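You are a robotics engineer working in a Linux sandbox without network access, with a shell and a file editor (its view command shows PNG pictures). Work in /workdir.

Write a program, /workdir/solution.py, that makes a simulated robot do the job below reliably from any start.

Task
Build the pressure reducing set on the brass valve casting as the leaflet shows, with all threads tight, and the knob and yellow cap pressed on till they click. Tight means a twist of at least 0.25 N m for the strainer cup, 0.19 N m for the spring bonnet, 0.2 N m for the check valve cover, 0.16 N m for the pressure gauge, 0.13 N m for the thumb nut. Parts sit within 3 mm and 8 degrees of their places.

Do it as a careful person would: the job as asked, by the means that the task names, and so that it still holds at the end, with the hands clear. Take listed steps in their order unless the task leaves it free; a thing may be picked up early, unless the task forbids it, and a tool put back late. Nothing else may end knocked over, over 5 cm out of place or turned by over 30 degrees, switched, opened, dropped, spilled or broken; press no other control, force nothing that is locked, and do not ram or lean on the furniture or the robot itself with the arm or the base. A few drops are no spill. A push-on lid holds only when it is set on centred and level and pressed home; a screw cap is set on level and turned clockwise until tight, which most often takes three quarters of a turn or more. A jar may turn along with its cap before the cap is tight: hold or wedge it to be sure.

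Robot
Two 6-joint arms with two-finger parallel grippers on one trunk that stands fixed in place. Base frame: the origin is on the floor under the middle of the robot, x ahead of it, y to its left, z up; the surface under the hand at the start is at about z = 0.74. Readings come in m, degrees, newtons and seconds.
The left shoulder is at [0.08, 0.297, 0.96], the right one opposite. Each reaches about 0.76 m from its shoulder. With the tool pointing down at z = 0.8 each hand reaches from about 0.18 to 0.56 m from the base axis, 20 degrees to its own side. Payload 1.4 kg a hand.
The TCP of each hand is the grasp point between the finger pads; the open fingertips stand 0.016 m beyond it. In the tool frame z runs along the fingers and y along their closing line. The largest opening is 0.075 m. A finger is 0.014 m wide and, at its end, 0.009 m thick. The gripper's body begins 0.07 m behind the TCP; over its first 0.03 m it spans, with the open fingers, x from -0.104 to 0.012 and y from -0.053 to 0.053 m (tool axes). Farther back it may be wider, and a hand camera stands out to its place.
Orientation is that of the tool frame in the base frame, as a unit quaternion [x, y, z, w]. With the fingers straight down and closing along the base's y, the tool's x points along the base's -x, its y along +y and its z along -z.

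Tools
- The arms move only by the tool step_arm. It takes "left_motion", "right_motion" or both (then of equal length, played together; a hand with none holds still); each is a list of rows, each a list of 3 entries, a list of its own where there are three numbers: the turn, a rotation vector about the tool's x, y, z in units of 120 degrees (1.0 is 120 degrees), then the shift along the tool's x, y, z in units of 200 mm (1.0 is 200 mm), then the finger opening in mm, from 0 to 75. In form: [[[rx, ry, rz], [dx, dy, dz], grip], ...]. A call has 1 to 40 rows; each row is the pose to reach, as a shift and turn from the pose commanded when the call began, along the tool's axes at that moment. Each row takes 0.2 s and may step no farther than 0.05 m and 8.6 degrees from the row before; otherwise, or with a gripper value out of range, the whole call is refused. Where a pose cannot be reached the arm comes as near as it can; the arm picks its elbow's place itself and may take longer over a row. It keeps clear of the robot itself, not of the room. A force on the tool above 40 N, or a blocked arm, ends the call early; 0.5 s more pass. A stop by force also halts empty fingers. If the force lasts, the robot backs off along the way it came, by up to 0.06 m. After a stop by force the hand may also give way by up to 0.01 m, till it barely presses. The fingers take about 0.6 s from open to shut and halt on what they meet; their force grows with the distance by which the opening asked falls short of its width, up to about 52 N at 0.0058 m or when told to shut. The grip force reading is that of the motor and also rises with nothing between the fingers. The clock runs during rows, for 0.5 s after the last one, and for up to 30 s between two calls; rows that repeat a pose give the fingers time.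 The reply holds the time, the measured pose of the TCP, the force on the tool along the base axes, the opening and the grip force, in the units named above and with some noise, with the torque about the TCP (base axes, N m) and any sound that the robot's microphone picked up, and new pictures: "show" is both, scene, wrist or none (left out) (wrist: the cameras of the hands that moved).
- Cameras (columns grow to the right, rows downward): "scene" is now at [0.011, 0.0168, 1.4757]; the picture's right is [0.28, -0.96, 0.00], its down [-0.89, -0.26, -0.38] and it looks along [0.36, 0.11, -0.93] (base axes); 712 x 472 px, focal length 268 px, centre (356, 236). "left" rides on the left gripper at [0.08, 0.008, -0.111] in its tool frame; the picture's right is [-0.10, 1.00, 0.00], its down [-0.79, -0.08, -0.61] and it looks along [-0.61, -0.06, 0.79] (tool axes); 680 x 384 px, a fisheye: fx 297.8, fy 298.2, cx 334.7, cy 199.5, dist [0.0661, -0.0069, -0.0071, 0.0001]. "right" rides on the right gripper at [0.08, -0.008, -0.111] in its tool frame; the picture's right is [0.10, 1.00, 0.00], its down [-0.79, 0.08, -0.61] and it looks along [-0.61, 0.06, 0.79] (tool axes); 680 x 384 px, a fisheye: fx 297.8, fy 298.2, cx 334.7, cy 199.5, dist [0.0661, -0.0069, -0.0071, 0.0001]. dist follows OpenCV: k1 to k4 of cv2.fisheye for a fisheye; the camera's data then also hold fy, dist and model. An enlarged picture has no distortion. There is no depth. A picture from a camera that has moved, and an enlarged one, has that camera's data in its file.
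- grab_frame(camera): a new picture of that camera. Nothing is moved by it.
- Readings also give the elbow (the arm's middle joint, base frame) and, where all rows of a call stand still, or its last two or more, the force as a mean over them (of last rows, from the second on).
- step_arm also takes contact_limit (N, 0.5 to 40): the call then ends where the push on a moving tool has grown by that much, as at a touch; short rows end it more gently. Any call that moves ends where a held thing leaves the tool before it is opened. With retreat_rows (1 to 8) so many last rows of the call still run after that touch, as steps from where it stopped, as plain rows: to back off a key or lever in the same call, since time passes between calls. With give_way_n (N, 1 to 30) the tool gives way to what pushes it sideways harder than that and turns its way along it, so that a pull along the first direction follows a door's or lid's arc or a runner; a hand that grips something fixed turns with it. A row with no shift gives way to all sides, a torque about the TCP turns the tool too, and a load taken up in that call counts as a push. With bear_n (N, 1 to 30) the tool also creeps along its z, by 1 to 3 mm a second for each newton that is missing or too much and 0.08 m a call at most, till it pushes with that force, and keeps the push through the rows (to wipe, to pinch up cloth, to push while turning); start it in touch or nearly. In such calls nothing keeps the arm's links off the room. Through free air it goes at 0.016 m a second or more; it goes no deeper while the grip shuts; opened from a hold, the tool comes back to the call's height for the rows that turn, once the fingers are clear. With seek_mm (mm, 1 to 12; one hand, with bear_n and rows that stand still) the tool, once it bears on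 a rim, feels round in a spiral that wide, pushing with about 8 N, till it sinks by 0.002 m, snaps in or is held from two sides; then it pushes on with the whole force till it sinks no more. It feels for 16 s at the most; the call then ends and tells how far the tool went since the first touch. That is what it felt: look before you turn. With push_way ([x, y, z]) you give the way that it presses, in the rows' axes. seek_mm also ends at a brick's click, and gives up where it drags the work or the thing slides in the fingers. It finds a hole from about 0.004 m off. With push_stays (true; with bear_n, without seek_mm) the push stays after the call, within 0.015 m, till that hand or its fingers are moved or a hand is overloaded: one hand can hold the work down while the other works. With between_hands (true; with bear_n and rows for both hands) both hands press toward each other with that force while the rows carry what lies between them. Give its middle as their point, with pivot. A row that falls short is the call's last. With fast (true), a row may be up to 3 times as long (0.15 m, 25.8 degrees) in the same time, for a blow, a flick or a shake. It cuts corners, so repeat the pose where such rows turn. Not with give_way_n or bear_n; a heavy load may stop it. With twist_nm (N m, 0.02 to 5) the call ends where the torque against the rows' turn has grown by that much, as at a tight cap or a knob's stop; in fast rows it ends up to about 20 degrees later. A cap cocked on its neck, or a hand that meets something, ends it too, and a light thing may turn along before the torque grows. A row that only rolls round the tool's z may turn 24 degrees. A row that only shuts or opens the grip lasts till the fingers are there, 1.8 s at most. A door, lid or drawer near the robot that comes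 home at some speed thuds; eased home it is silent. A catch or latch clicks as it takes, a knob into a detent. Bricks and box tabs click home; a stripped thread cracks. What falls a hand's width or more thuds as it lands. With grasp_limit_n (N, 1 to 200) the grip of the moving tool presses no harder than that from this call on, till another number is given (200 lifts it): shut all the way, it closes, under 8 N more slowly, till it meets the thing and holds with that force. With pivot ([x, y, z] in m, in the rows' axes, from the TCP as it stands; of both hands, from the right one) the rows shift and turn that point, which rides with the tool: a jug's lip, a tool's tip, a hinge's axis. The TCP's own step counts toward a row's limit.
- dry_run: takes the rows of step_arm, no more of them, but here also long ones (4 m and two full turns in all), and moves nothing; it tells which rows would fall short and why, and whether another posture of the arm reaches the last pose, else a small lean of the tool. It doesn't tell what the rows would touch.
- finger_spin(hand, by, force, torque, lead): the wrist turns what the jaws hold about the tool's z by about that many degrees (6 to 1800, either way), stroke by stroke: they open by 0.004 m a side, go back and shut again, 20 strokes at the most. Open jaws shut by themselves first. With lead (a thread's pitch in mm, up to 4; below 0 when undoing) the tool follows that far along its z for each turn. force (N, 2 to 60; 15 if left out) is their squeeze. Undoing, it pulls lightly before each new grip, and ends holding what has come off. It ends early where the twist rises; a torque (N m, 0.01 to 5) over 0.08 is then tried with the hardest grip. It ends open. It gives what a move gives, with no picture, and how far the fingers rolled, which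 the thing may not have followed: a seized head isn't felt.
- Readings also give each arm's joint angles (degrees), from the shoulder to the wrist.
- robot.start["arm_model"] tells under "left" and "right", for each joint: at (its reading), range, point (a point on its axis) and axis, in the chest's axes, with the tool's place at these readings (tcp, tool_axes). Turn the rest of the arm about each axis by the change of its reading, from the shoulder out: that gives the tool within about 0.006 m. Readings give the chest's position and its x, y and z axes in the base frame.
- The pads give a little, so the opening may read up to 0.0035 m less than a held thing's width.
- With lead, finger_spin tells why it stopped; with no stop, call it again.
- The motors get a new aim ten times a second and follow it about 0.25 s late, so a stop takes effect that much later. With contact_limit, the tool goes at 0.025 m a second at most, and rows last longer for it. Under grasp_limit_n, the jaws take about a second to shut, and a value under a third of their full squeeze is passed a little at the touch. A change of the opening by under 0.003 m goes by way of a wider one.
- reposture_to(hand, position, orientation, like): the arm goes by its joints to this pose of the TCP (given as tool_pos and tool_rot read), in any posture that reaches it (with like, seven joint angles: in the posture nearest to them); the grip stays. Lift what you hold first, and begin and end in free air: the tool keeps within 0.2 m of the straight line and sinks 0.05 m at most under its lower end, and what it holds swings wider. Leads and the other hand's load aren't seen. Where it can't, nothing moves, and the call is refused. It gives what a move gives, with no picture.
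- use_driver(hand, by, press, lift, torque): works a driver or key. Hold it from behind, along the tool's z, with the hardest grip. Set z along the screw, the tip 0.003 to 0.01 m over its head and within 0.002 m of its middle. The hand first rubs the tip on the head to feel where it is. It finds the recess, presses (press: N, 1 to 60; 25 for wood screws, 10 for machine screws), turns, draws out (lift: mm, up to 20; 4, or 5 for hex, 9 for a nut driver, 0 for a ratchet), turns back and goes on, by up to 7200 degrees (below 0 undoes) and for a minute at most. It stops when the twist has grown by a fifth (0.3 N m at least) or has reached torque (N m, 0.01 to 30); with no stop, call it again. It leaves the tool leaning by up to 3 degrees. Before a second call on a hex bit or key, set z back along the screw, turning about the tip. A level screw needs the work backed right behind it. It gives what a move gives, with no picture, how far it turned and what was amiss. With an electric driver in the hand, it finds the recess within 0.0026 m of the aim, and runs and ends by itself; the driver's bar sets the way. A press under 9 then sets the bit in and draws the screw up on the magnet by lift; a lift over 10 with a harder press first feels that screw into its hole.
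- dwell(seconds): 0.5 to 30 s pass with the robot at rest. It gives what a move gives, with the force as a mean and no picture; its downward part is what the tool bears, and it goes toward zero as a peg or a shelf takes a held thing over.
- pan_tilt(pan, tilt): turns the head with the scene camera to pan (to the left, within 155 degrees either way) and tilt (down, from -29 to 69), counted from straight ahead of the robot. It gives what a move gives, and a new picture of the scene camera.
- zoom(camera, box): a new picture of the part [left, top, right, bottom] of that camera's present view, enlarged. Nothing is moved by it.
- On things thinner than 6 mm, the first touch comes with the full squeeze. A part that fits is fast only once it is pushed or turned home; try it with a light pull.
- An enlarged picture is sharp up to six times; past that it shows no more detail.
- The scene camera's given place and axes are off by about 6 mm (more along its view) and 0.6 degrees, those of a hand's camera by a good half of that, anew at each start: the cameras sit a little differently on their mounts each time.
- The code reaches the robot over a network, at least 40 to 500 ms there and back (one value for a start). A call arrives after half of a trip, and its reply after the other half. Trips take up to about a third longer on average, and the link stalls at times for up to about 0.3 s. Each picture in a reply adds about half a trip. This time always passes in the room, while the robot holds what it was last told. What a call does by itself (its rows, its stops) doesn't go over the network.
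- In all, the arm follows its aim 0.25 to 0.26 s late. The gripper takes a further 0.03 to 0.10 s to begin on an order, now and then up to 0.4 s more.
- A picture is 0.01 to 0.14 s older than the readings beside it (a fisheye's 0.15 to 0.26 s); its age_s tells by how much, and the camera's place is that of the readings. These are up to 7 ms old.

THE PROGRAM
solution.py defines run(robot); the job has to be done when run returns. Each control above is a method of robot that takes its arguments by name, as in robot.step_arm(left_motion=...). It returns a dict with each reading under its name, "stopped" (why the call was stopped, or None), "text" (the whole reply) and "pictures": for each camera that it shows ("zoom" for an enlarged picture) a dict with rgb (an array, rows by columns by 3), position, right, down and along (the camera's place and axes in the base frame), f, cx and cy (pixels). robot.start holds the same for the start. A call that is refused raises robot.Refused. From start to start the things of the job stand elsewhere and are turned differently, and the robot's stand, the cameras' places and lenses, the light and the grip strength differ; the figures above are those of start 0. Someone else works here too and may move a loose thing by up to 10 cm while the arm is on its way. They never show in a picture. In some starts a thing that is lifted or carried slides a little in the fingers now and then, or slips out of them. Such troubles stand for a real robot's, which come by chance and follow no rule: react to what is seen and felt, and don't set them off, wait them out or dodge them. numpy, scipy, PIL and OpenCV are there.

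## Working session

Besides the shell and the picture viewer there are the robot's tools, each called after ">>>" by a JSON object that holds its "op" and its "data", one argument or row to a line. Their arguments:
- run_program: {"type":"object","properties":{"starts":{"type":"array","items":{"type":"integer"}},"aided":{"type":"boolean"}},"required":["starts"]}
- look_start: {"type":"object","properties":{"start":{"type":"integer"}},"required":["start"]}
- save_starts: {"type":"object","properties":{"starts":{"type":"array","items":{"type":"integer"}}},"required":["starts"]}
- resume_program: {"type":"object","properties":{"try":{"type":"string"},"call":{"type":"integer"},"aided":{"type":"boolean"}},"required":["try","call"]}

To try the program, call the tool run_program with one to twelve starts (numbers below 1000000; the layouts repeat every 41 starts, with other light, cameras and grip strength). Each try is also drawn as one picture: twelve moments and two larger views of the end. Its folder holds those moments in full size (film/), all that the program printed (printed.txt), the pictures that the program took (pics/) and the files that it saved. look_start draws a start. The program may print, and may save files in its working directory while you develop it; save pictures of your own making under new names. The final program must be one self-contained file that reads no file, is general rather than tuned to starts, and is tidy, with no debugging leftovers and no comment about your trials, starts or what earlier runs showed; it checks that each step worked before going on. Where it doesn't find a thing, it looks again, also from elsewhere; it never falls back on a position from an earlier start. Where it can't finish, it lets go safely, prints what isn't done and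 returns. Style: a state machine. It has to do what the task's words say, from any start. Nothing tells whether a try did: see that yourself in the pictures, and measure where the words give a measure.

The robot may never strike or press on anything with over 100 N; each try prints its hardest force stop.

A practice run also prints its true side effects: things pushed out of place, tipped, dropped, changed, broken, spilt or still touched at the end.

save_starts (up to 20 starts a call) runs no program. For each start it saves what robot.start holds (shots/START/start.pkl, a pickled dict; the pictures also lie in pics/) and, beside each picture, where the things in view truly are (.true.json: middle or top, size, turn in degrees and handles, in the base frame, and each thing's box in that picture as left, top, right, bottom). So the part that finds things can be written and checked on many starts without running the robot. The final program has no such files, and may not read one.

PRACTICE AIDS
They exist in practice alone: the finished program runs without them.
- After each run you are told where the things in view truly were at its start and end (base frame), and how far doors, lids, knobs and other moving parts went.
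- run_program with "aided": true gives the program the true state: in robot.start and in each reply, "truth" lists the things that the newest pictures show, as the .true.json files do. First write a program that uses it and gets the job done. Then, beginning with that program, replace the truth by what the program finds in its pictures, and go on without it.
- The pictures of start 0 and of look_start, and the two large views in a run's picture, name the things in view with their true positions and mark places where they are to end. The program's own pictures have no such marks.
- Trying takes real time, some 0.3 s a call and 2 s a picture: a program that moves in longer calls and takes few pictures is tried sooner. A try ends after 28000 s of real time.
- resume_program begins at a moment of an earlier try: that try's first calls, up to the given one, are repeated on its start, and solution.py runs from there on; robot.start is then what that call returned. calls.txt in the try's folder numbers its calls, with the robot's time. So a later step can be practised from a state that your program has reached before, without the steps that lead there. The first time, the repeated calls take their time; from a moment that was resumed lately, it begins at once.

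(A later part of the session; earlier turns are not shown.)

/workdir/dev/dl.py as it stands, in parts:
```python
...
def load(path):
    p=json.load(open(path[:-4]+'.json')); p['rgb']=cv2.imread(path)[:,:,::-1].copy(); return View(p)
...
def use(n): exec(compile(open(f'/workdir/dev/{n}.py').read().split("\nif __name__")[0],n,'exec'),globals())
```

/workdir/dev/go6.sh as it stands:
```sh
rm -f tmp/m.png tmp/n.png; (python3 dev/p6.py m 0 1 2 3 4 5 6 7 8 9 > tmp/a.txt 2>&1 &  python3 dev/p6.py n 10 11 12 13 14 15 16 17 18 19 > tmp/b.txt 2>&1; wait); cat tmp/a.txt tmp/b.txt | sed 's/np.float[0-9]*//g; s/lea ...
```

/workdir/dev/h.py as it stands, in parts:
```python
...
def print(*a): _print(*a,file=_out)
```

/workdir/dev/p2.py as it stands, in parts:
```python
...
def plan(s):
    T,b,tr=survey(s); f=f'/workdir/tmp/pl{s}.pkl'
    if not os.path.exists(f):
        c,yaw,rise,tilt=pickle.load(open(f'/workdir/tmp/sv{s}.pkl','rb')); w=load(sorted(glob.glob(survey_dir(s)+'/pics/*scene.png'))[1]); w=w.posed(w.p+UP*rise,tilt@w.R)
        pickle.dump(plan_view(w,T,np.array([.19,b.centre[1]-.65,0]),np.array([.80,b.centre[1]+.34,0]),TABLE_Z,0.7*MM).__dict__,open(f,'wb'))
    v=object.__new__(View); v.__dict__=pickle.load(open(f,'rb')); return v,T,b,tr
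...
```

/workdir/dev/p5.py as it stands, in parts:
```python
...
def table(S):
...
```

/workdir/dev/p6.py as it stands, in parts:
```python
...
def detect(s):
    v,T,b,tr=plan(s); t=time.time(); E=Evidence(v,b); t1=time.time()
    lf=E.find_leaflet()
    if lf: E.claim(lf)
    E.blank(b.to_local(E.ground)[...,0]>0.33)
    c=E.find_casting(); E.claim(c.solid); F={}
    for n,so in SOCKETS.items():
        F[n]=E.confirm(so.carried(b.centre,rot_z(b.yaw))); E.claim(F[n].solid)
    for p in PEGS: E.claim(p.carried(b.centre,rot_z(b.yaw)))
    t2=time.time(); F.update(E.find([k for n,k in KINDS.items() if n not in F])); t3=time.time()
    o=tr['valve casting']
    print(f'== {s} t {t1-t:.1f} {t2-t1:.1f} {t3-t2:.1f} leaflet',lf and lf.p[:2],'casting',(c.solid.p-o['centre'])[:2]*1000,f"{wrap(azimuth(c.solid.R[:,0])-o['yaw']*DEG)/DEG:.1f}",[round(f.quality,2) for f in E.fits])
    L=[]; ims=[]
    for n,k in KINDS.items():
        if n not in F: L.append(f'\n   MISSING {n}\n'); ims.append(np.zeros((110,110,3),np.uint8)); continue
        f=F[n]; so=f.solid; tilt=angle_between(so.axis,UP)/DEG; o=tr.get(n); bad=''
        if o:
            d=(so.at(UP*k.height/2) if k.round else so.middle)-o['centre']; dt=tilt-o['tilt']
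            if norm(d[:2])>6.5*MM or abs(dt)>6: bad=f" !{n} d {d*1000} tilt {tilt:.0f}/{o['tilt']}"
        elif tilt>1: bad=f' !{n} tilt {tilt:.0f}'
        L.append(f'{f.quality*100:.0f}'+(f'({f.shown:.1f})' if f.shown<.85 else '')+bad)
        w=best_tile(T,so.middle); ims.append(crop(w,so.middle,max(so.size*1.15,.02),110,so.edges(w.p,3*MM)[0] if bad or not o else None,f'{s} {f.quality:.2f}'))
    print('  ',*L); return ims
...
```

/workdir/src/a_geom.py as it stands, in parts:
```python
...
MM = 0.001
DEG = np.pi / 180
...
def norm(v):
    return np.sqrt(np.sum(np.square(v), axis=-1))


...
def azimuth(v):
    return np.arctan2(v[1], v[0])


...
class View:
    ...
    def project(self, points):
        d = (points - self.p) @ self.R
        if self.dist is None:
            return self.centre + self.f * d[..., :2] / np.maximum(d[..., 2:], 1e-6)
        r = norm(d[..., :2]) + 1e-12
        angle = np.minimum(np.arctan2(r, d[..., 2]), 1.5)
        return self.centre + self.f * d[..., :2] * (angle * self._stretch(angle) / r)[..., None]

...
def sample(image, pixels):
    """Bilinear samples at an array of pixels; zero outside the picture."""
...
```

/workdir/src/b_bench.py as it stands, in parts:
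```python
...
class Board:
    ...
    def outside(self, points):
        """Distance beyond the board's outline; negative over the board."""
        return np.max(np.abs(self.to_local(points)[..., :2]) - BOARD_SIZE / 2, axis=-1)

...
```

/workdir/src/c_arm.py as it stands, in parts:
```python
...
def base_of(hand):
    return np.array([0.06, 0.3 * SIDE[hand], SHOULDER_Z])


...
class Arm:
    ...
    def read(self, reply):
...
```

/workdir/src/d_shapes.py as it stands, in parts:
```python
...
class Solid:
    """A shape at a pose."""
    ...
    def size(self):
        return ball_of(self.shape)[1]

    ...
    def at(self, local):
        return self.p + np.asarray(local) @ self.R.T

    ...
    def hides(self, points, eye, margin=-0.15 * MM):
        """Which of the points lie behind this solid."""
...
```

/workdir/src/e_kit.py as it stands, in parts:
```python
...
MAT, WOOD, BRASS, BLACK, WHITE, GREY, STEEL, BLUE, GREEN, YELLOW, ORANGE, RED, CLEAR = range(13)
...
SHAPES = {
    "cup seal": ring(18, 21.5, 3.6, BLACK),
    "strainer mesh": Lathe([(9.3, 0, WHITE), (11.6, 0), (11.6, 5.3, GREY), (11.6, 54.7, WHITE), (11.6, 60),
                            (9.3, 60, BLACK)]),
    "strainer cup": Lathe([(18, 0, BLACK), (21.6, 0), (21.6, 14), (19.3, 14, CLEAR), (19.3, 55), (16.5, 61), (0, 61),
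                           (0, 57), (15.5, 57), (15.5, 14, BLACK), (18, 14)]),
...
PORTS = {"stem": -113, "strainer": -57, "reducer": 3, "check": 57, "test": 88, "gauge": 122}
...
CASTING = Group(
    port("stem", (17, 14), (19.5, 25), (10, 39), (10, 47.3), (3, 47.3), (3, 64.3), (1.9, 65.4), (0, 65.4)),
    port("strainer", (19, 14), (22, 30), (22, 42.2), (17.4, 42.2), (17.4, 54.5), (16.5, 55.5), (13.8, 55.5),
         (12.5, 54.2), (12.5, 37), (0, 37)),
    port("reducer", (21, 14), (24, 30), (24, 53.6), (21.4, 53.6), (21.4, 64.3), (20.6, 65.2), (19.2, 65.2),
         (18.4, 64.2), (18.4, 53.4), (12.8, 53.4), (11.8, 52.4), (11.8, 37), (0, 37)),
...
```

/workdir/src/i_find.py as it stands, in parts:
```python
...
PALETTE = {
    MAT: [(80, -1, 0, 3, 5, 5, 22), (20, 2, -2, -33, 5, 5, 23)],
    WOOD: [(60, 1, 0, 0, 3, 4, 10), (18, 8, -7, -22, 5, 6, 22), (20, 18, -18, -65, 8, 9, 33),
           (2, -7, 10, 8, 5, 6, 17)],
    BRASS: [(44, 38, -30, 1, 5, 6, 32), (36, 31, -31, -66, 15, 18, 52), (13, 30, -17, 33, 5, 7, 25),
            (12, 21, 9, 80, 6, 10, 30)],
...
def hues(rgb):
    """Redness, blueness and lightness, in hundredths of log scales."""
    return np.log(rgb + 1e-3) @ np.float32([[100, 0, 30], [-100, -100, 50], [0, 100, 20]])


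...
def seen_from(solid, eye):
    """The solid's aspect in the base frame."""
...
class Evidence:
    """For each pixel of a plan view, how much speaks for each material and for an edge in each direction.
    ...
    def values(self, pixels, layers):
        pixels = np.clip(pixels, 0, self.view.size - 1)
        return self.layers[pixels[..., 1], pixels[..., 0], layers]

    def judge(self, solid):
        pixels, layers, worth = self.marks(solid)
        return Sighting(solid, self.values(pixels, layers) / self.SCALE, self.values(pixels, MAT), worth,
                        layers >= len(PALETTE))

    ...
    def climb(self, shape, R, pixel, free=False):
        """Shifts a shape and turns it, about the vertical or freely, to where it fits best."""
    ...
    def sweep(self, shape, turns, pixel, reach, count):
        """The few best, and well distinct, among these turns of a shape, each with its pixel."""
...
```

View /workdir/tmp/m.png

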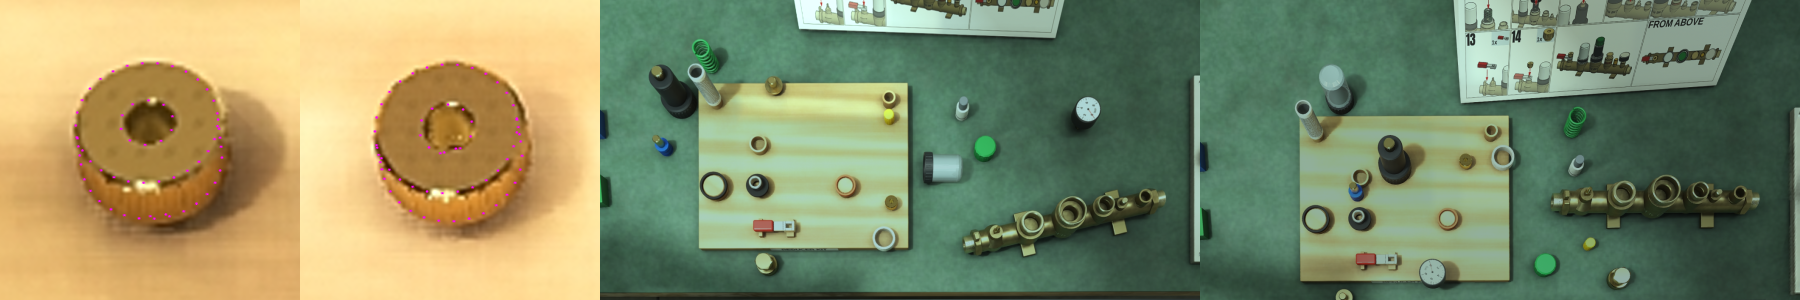

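```bash
cd /workdir && python3 - <<'E'
s=open('dev/p6.py').read()
s=s.replace("    o=tr['valve casting']\n","    pickle.dump({n:(f.solid.p,f.solid.R,f.quality,f.shown) for n,f in {**F,'casting':c}.items()},open(f'/workdir/tmp/det{s}.pkl','wb')); o=tr['valve casting']\n")
open('dev/p6.py','w').write(s)
E
sh dev/go6.sh > /dev/null; cat > dev/p7.py <<'E'
"""colour samples from confirmed detections"""
exec(open("/workdir/dev/dl.py").read()); use("p2"); use('p5')
S={c:[] for c in range(2,13)}; SEED={16:(383,177,.66),17:(447,293,.66),2:(267,161,600/1414)}
for s in range(20):
    v,T,b,tr=plan(s); H=hues(v.rgb)/100; D=pickle.load(open(f'/workdir/tmp/det{s}.pkl','rb'))
    so={n:Solid(CASTING if n=='casting' else SHAPES[n],p,R) for n,(p,R,q,sh) in D.items() if sh>.55}
    if s in SEED:
        u,w,k=SEED[s]; E=Evidence(v,b); R,px=E.sweep(SHAPES['thumb nut'],[np.eye(3)],np.array([v.size[0]-u/k,700-w/k]),9,1)[0]; so['thumb nut']=E.climb(SHAPES['thumb nut'],R,px).solid; print(s,so['thumb nut'].p,E.judge(so['thumb nut']).outline)
    for n,x in so.items():
        P,C,_,W=seen_from(x,v.p); P=P[:len(C)]; W=W[:len(C)]; ok=P[:,0]>0.2
        for m,y in so.items():
            if m!=n: ok&=~y.hides(P,v.p)
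        h=sample(H,v.project(P))
        for c in set(C):
            k=ok&(C==c)
            if k.any(): S[c].append(np.c_[h[k],W[k]/W[k].sum()*min(1,W[k].sum()/150)*(2.5 if c==BRASS and b.outside(x.p)<0 else 1)])
S={c:np.concatenate(x) for c,x in S.items()}; pickle.dump(S,open('/workdir/tmp/samples2.pkl','wb')); print(table(S))
E
sed -i 's/BRASS:4/BRASS:6/' dev/p5.py; python3 dev/p7.py | tee tmp/pal.txt
```

```text
2 [ 0.4  -0.01  0.75] 0.3608490566037736
16 [0.48 0.07 0.75] 0.4968181818181818
17 [0.36 0.07 0.75] 0.3609090909090909
PALETTE = {
    BRASS: [(41, 38, -30, 14, 5, 6, 26), (18, 28, -4, 35, 9, 16, 36), (18, 44, -45, -1, 5, 8, 25),
            (14, 28, -35, -67, 15, 11, 33), (5, 32, -14, -140, 10, 12, 25), (5, 55, -67, -19, 7, 12, 33)],
    BLACK: [(58, 23, 15, -53, 5, 6, 45), (28, 24, 6, -101, 11, 6, 40), (15, 42, -10, -88, 9, 10, 51)],
    WHITE: [(65, 22, 16, 69, 5, 6, 26), (23, 24, 6, 28, 6, 6, 35), (12, 36, -6, 26, 5, 6, 27)],
    GREY: [(57, 20, 16, 30, 5, 6, 33), (43, 32, 0, 9, 6, 8, 27)],
    STEEL: [(57, 22, 16, 64, 5, 6, 23), (28, 33, 3, -47, 7, 8, 56), (15, 44, -20, -8, 5, 7, 34)],
    BLUE: [(37, 1, 55, -47, 19, 17, 47), (32, -50, 80, -10, 16, 14, 21), (31, -40, 84, -77, 16, 10, 35)],
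    GREEN: [(40, -67, -51, -61, 25, 11, 34), (37, -59, -34, 12, 13, 7, 26), (23, -87, -50, 8, 7, 6, 20)],
    YELLOW: [(49, 22, -36, 55, 5, 25, 19), (33, 50, -136, -32, 8, 30, 30), (18, 36, -109, 36, 6, 29, 27)],
    ORANGE: [(76, 60, -26, 32, 11, 6, 20), (24, 92, -47, -35, 13, 11, 29)],
    RED: [(61, 98, 8, 13, 20, 5, 19), (39, 126, -13, -36, 31, 12, 34)],
    CLEAR: [(64, 16, 17, 54, 5, 5, 26), (36, 18, 11, -4, 6, 5, 24)],
}
```

```bash
cd /workdir && python3 - <<'E'
s=open('src/i_find.py').read(); p=open('tmp/pal.txt').read(); p=p[p.index('    BRASS'):].rstrip()+'\n'
a=s.index('    BRASS: ['); b=s.index('}\n',a)+2
s=s[:a]+p+s[b:]
open('src/i_find.py','w').write(s)
E
sh dev/go6.sh | grep -v '^=='
```

```text
   119 94 83 117 111 106 84 85 56 108 87 103 60 113 91(0.8) 43 118
   114 77 90 118 116 93 85 78 114 112 71 74 74 64 107 41 82
   119 88 86 95(0.8) 110 119 62 96(0.5) 104 119 78 116 72 113 99 48 65
   118 98 74 96 114 119 87 !coil spring d [6.57 3.06 0.  ] tilt 0/0 61 94 112 83 57(0.2) 47 89 87 46 71
   115 94 84 87(0.7) 111 119 75 116 78 107 83 80 83 113 119 41 98
   100 85 73 109 101 111 71 56 103 118 79 78 !check valve d [ 0.49 -0.69  0.24] tilt 103/90 69 104 107 46 86
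   119 97 95 115 119 119 47 53 112 119 82 114 73 119 83 52 75
   112 84 79 111 119 119 63 83 112 119 76 105 69 77 80 57 85
   119 85 87 89(0.8) 110 88 64 75 108 107 83 103 64 111 95 51 72
   119 92 86 116 116 95(0.4) 66 71 116 105 79 108 56 115 108 50 84
   119 94 66 73 117 119 98 73 106 119 79 104 58 99 100 34 84
   119 97 86 100 115 119 83 79 106 115 81 93 53(0.6) 94 96 33 
   MISSING thumb nut
   112 94 55 119 118 118 64 63 101 106 73 113 82 92 102 49 59
   118 83 70 84 117 91 !slip ring d [-0.37 -0.49  1.9 ] tilt 25/32 99 91 102 107 65 110 61 92 119 48 84
   119 95 80 108 109 119 80 71 107 113 76 70 43 108 96 54 76
   116 81 81 56 110 119 84 92 86(0.7) 119 70 97 61 115 92 40 82
   119 94 93 107 114 119 78 73 99 114 90 119 80 96 45 !pressure gauge tilt 180 49 76
   113 90 73(0.8) 103 115 119 65 74 101 118 74 92 42 85 101 52 60
   113 93 78(0.8) 115 114 89 83 100 104 106 72 54 64 91 81(0.7) 49 90
   116 94 75 102 113 117 78 68 107 101 52 93 74 92 95 45 80
```

```bash
cd /workdir
grep -H "MOVED" runs/*/OUT.txt runs/*/printed.txt 2>/dev/null | head -20; for f in runs/022_start1 runs/023_start42 runs/024_start1; do echo $f; grep -n "^pick\|MOVED" $f/OUT.txt | cut -c1-60 | head -5; done; cat > dev/p9.py <<'E'
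exec(open("/workdir/dev/dl.py").read())
for s in range(20):
    p,R,_,_=pickle.load(open(f'/workdir/tmp/det{s}.pkl','rb'))['casting']; c=Solid(CASTING,p,R)
    P=np.array([c.at([x*MM,0,0]) for x in PORTS.values()]); print(s,p[:2],round(azimuth(R[:,0])/DEG),np.round(norm((P-base_of('right'))[:,:2])*1000).astype(int),np.round(P[:,0]*1000).astype(int)[[0,-1]])
E
python3 dev/p9.py
```

```text
runs/022_start83/OUT.txt:MOVED check valve [0.282, 0.072, 0.758] [0.74, 0.776] 0
runs/021_start1/printed.txt:MOVED strainer cup [0.301, -0.072, 0.771] [0.74, 0.801] 0
runs/022_start1
2:pick left cup seal c 1.7 mat 1 sh 0.76 miss [ 0.53  0.07 -
3:pick right cup seal c 0.9 mat 1 sh 0.80 miss [ 0.12 -0.32 
11:pick left strainer cup c 1.6 mat 1 sh 0.55 miss [ 0.46 -1
12:pick right strainer cup c 0.9 mat 1 sh 0.57 miss [-2.16 -
runs/023_start42
2:pick left test point cap c 1.6 mat 1 sh 0.80 miss [-1.56  
3:pick right test point cap c 0.8 mat 1 sh 0.84 miss [-2.82 
13:pick right pressure gauge c 0.9 mat 1 sh 0.52 miss [ 0.24
runs/024_start1
2:pick left stop lever c 3.8 mat 1 sh 0.43 miss [ 0.28 -0.27
3:pick right stop lever c 0.8 mat 1 sh 0.49 miss [-0.84 -1.2
12:pick right thumb nut c 3.5 mat 1 sh 0.73 miss [ 0.89  1.5
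13:pick right thumb nut c 0.8 mat 1 sh 0.73 miss [ 0.55  0.0
0 [ 0.37 -0.15] -89 [401 368 340 322 315 311] [367 370]
1 [ 0.47 -0.19] 86 [407 413 428 448 462 480] [467 482]
2 [ 0.34 -0.31] -90 [299 284 281 289 298 311] [341 341]
3 [ 0.27 -0.19] -82 [295 262 235 223 222 226] [254 285]
4 [ 0.42 -0.19] -86 [411 388 370 363 362 364] [407 424]
5 [ 0.49 -0.15] -99 [521 487 456 433 422 413] [508 472]
6 [ 0.46 -0.19] -80 [443 427 417 415 417 422] [441 482]
7 [ 0.49 -0.17] 96 [445 444 451 464 474 487] [505 480]
8 [ 0.43 -0.31] -109 [416 389 367 356 352 352] [465 388]
9 [ 0.41 -0.25] 89 [355 351 356 370 381 395] [410 414]
10 [ 0.37 -0.28] -91 [342 324 314 315 320 328] [375 372]
11 [ 0.34 -0.31] -102 [320 295 278 273 276 282] [362 313]
12 [ 0.31 -0.23] -77 [284 265 257 261 269 281] [283 336]
13 [ 0.51 -0.22] 73 [417 434 458 486 503 524] [477 546]
14 [ 0.4  -0.32] 88 [363 349 343 347 353 362] [399 407]
15 [ 0.54 -0.27] 71 [446 458 478 501 516 535] [499 575]
16 [ 0.36 -0.29] -72 [290 289 299 318 332 350] [324 395]
17 [ 0.34 -0.16] 99 [296 299 313 334 350 369] [355 320]
18 [ 0.41 -0.18] -92 [425 395 371 356 350 348] [417 408]
19 [ 0.48 -0.3 ] -16 [316 368 426 478 508 541] [374 600]
```

```bash
cd /workdir && wc -l src/*.py dev/*.py && cat build.py
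```

```text
   257 src/a_geom.py
   207 src/b_bench.py
   315 src/c_arm.py
   255 src/d_shapes.py
   130 src/e_kit.py
    43 src/f_hand.py
   214 src/g_plan.py
    77 src/h_rig.py
   335 src/i_find.py
    65 src/j_scene.py
   173 src/k_hands.py
   157 src/l_fit.py
    40 dev/base0.py
    17 dev/calls.py
    33 dev/dl.py
    36 dev/fake.py
    41 dev/h.py
    21 dev/m1.py
     8 dev/m2.py
    12 dev/m3.py
    12 dev/m4.py
    48 dev/m5.py
    10 dev/m6.py
    37 dev/m7.py
    25 dev/m8.py
    12 dev/n1.py
    17 dev/p0.py
     5 dev/p1.py
    14 dev/p2.py
    37 dev/p3.py
    12 dev/p4.py
    17 dev/p5.py
    28 dev/p6.py
    17 dev/p7.py
    10 dev/p8.py
     4 dev/p9.py
     6 dev/show.py
     9 dev/t1.py
    35 dev/t10.py
    12 dev/t11.py
    15 dev/t12.py
     8 dev/t13.py
    21 dev/t14.py
    13 dev/t15.py
    11 dev/t16.py
    13 dev/t17.py
    17 dev/t2.py
    20 dev/t3.py
    41 dev/t4.py
    28 dev/t5.py
    12 dev/t6.py
    10 dev/t7.py
    35 dev/t8.py
    15 dev/t9.py
    99 dev/vis0.py
   102 dev/x_asm.py
    47 dev/x_close.py
    20 dev/x_dry.py
    21 dev/x_fric.py
    19 dev/x_fric2.py
    13 dev/x_fric3.py
    17 dev/x_fric4.py
    19 dev/x_fric5.py
    30 dev/x_r.py
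    25 dev/x_touch.py
  3474 total
"""build.py [dev files...]: src/* (+ dev additions) -> solution.py"""
import glob,sys
parts=sorted(glob.glob('/workdir/src/[a-z]_*.py'))+sys.argv[1:]
open('/workdir/solution.py','w').write(''.join(open(f).read() for f in parts))
compile(open('/workdir/solution.py').read(),'solution.py','exec')
```

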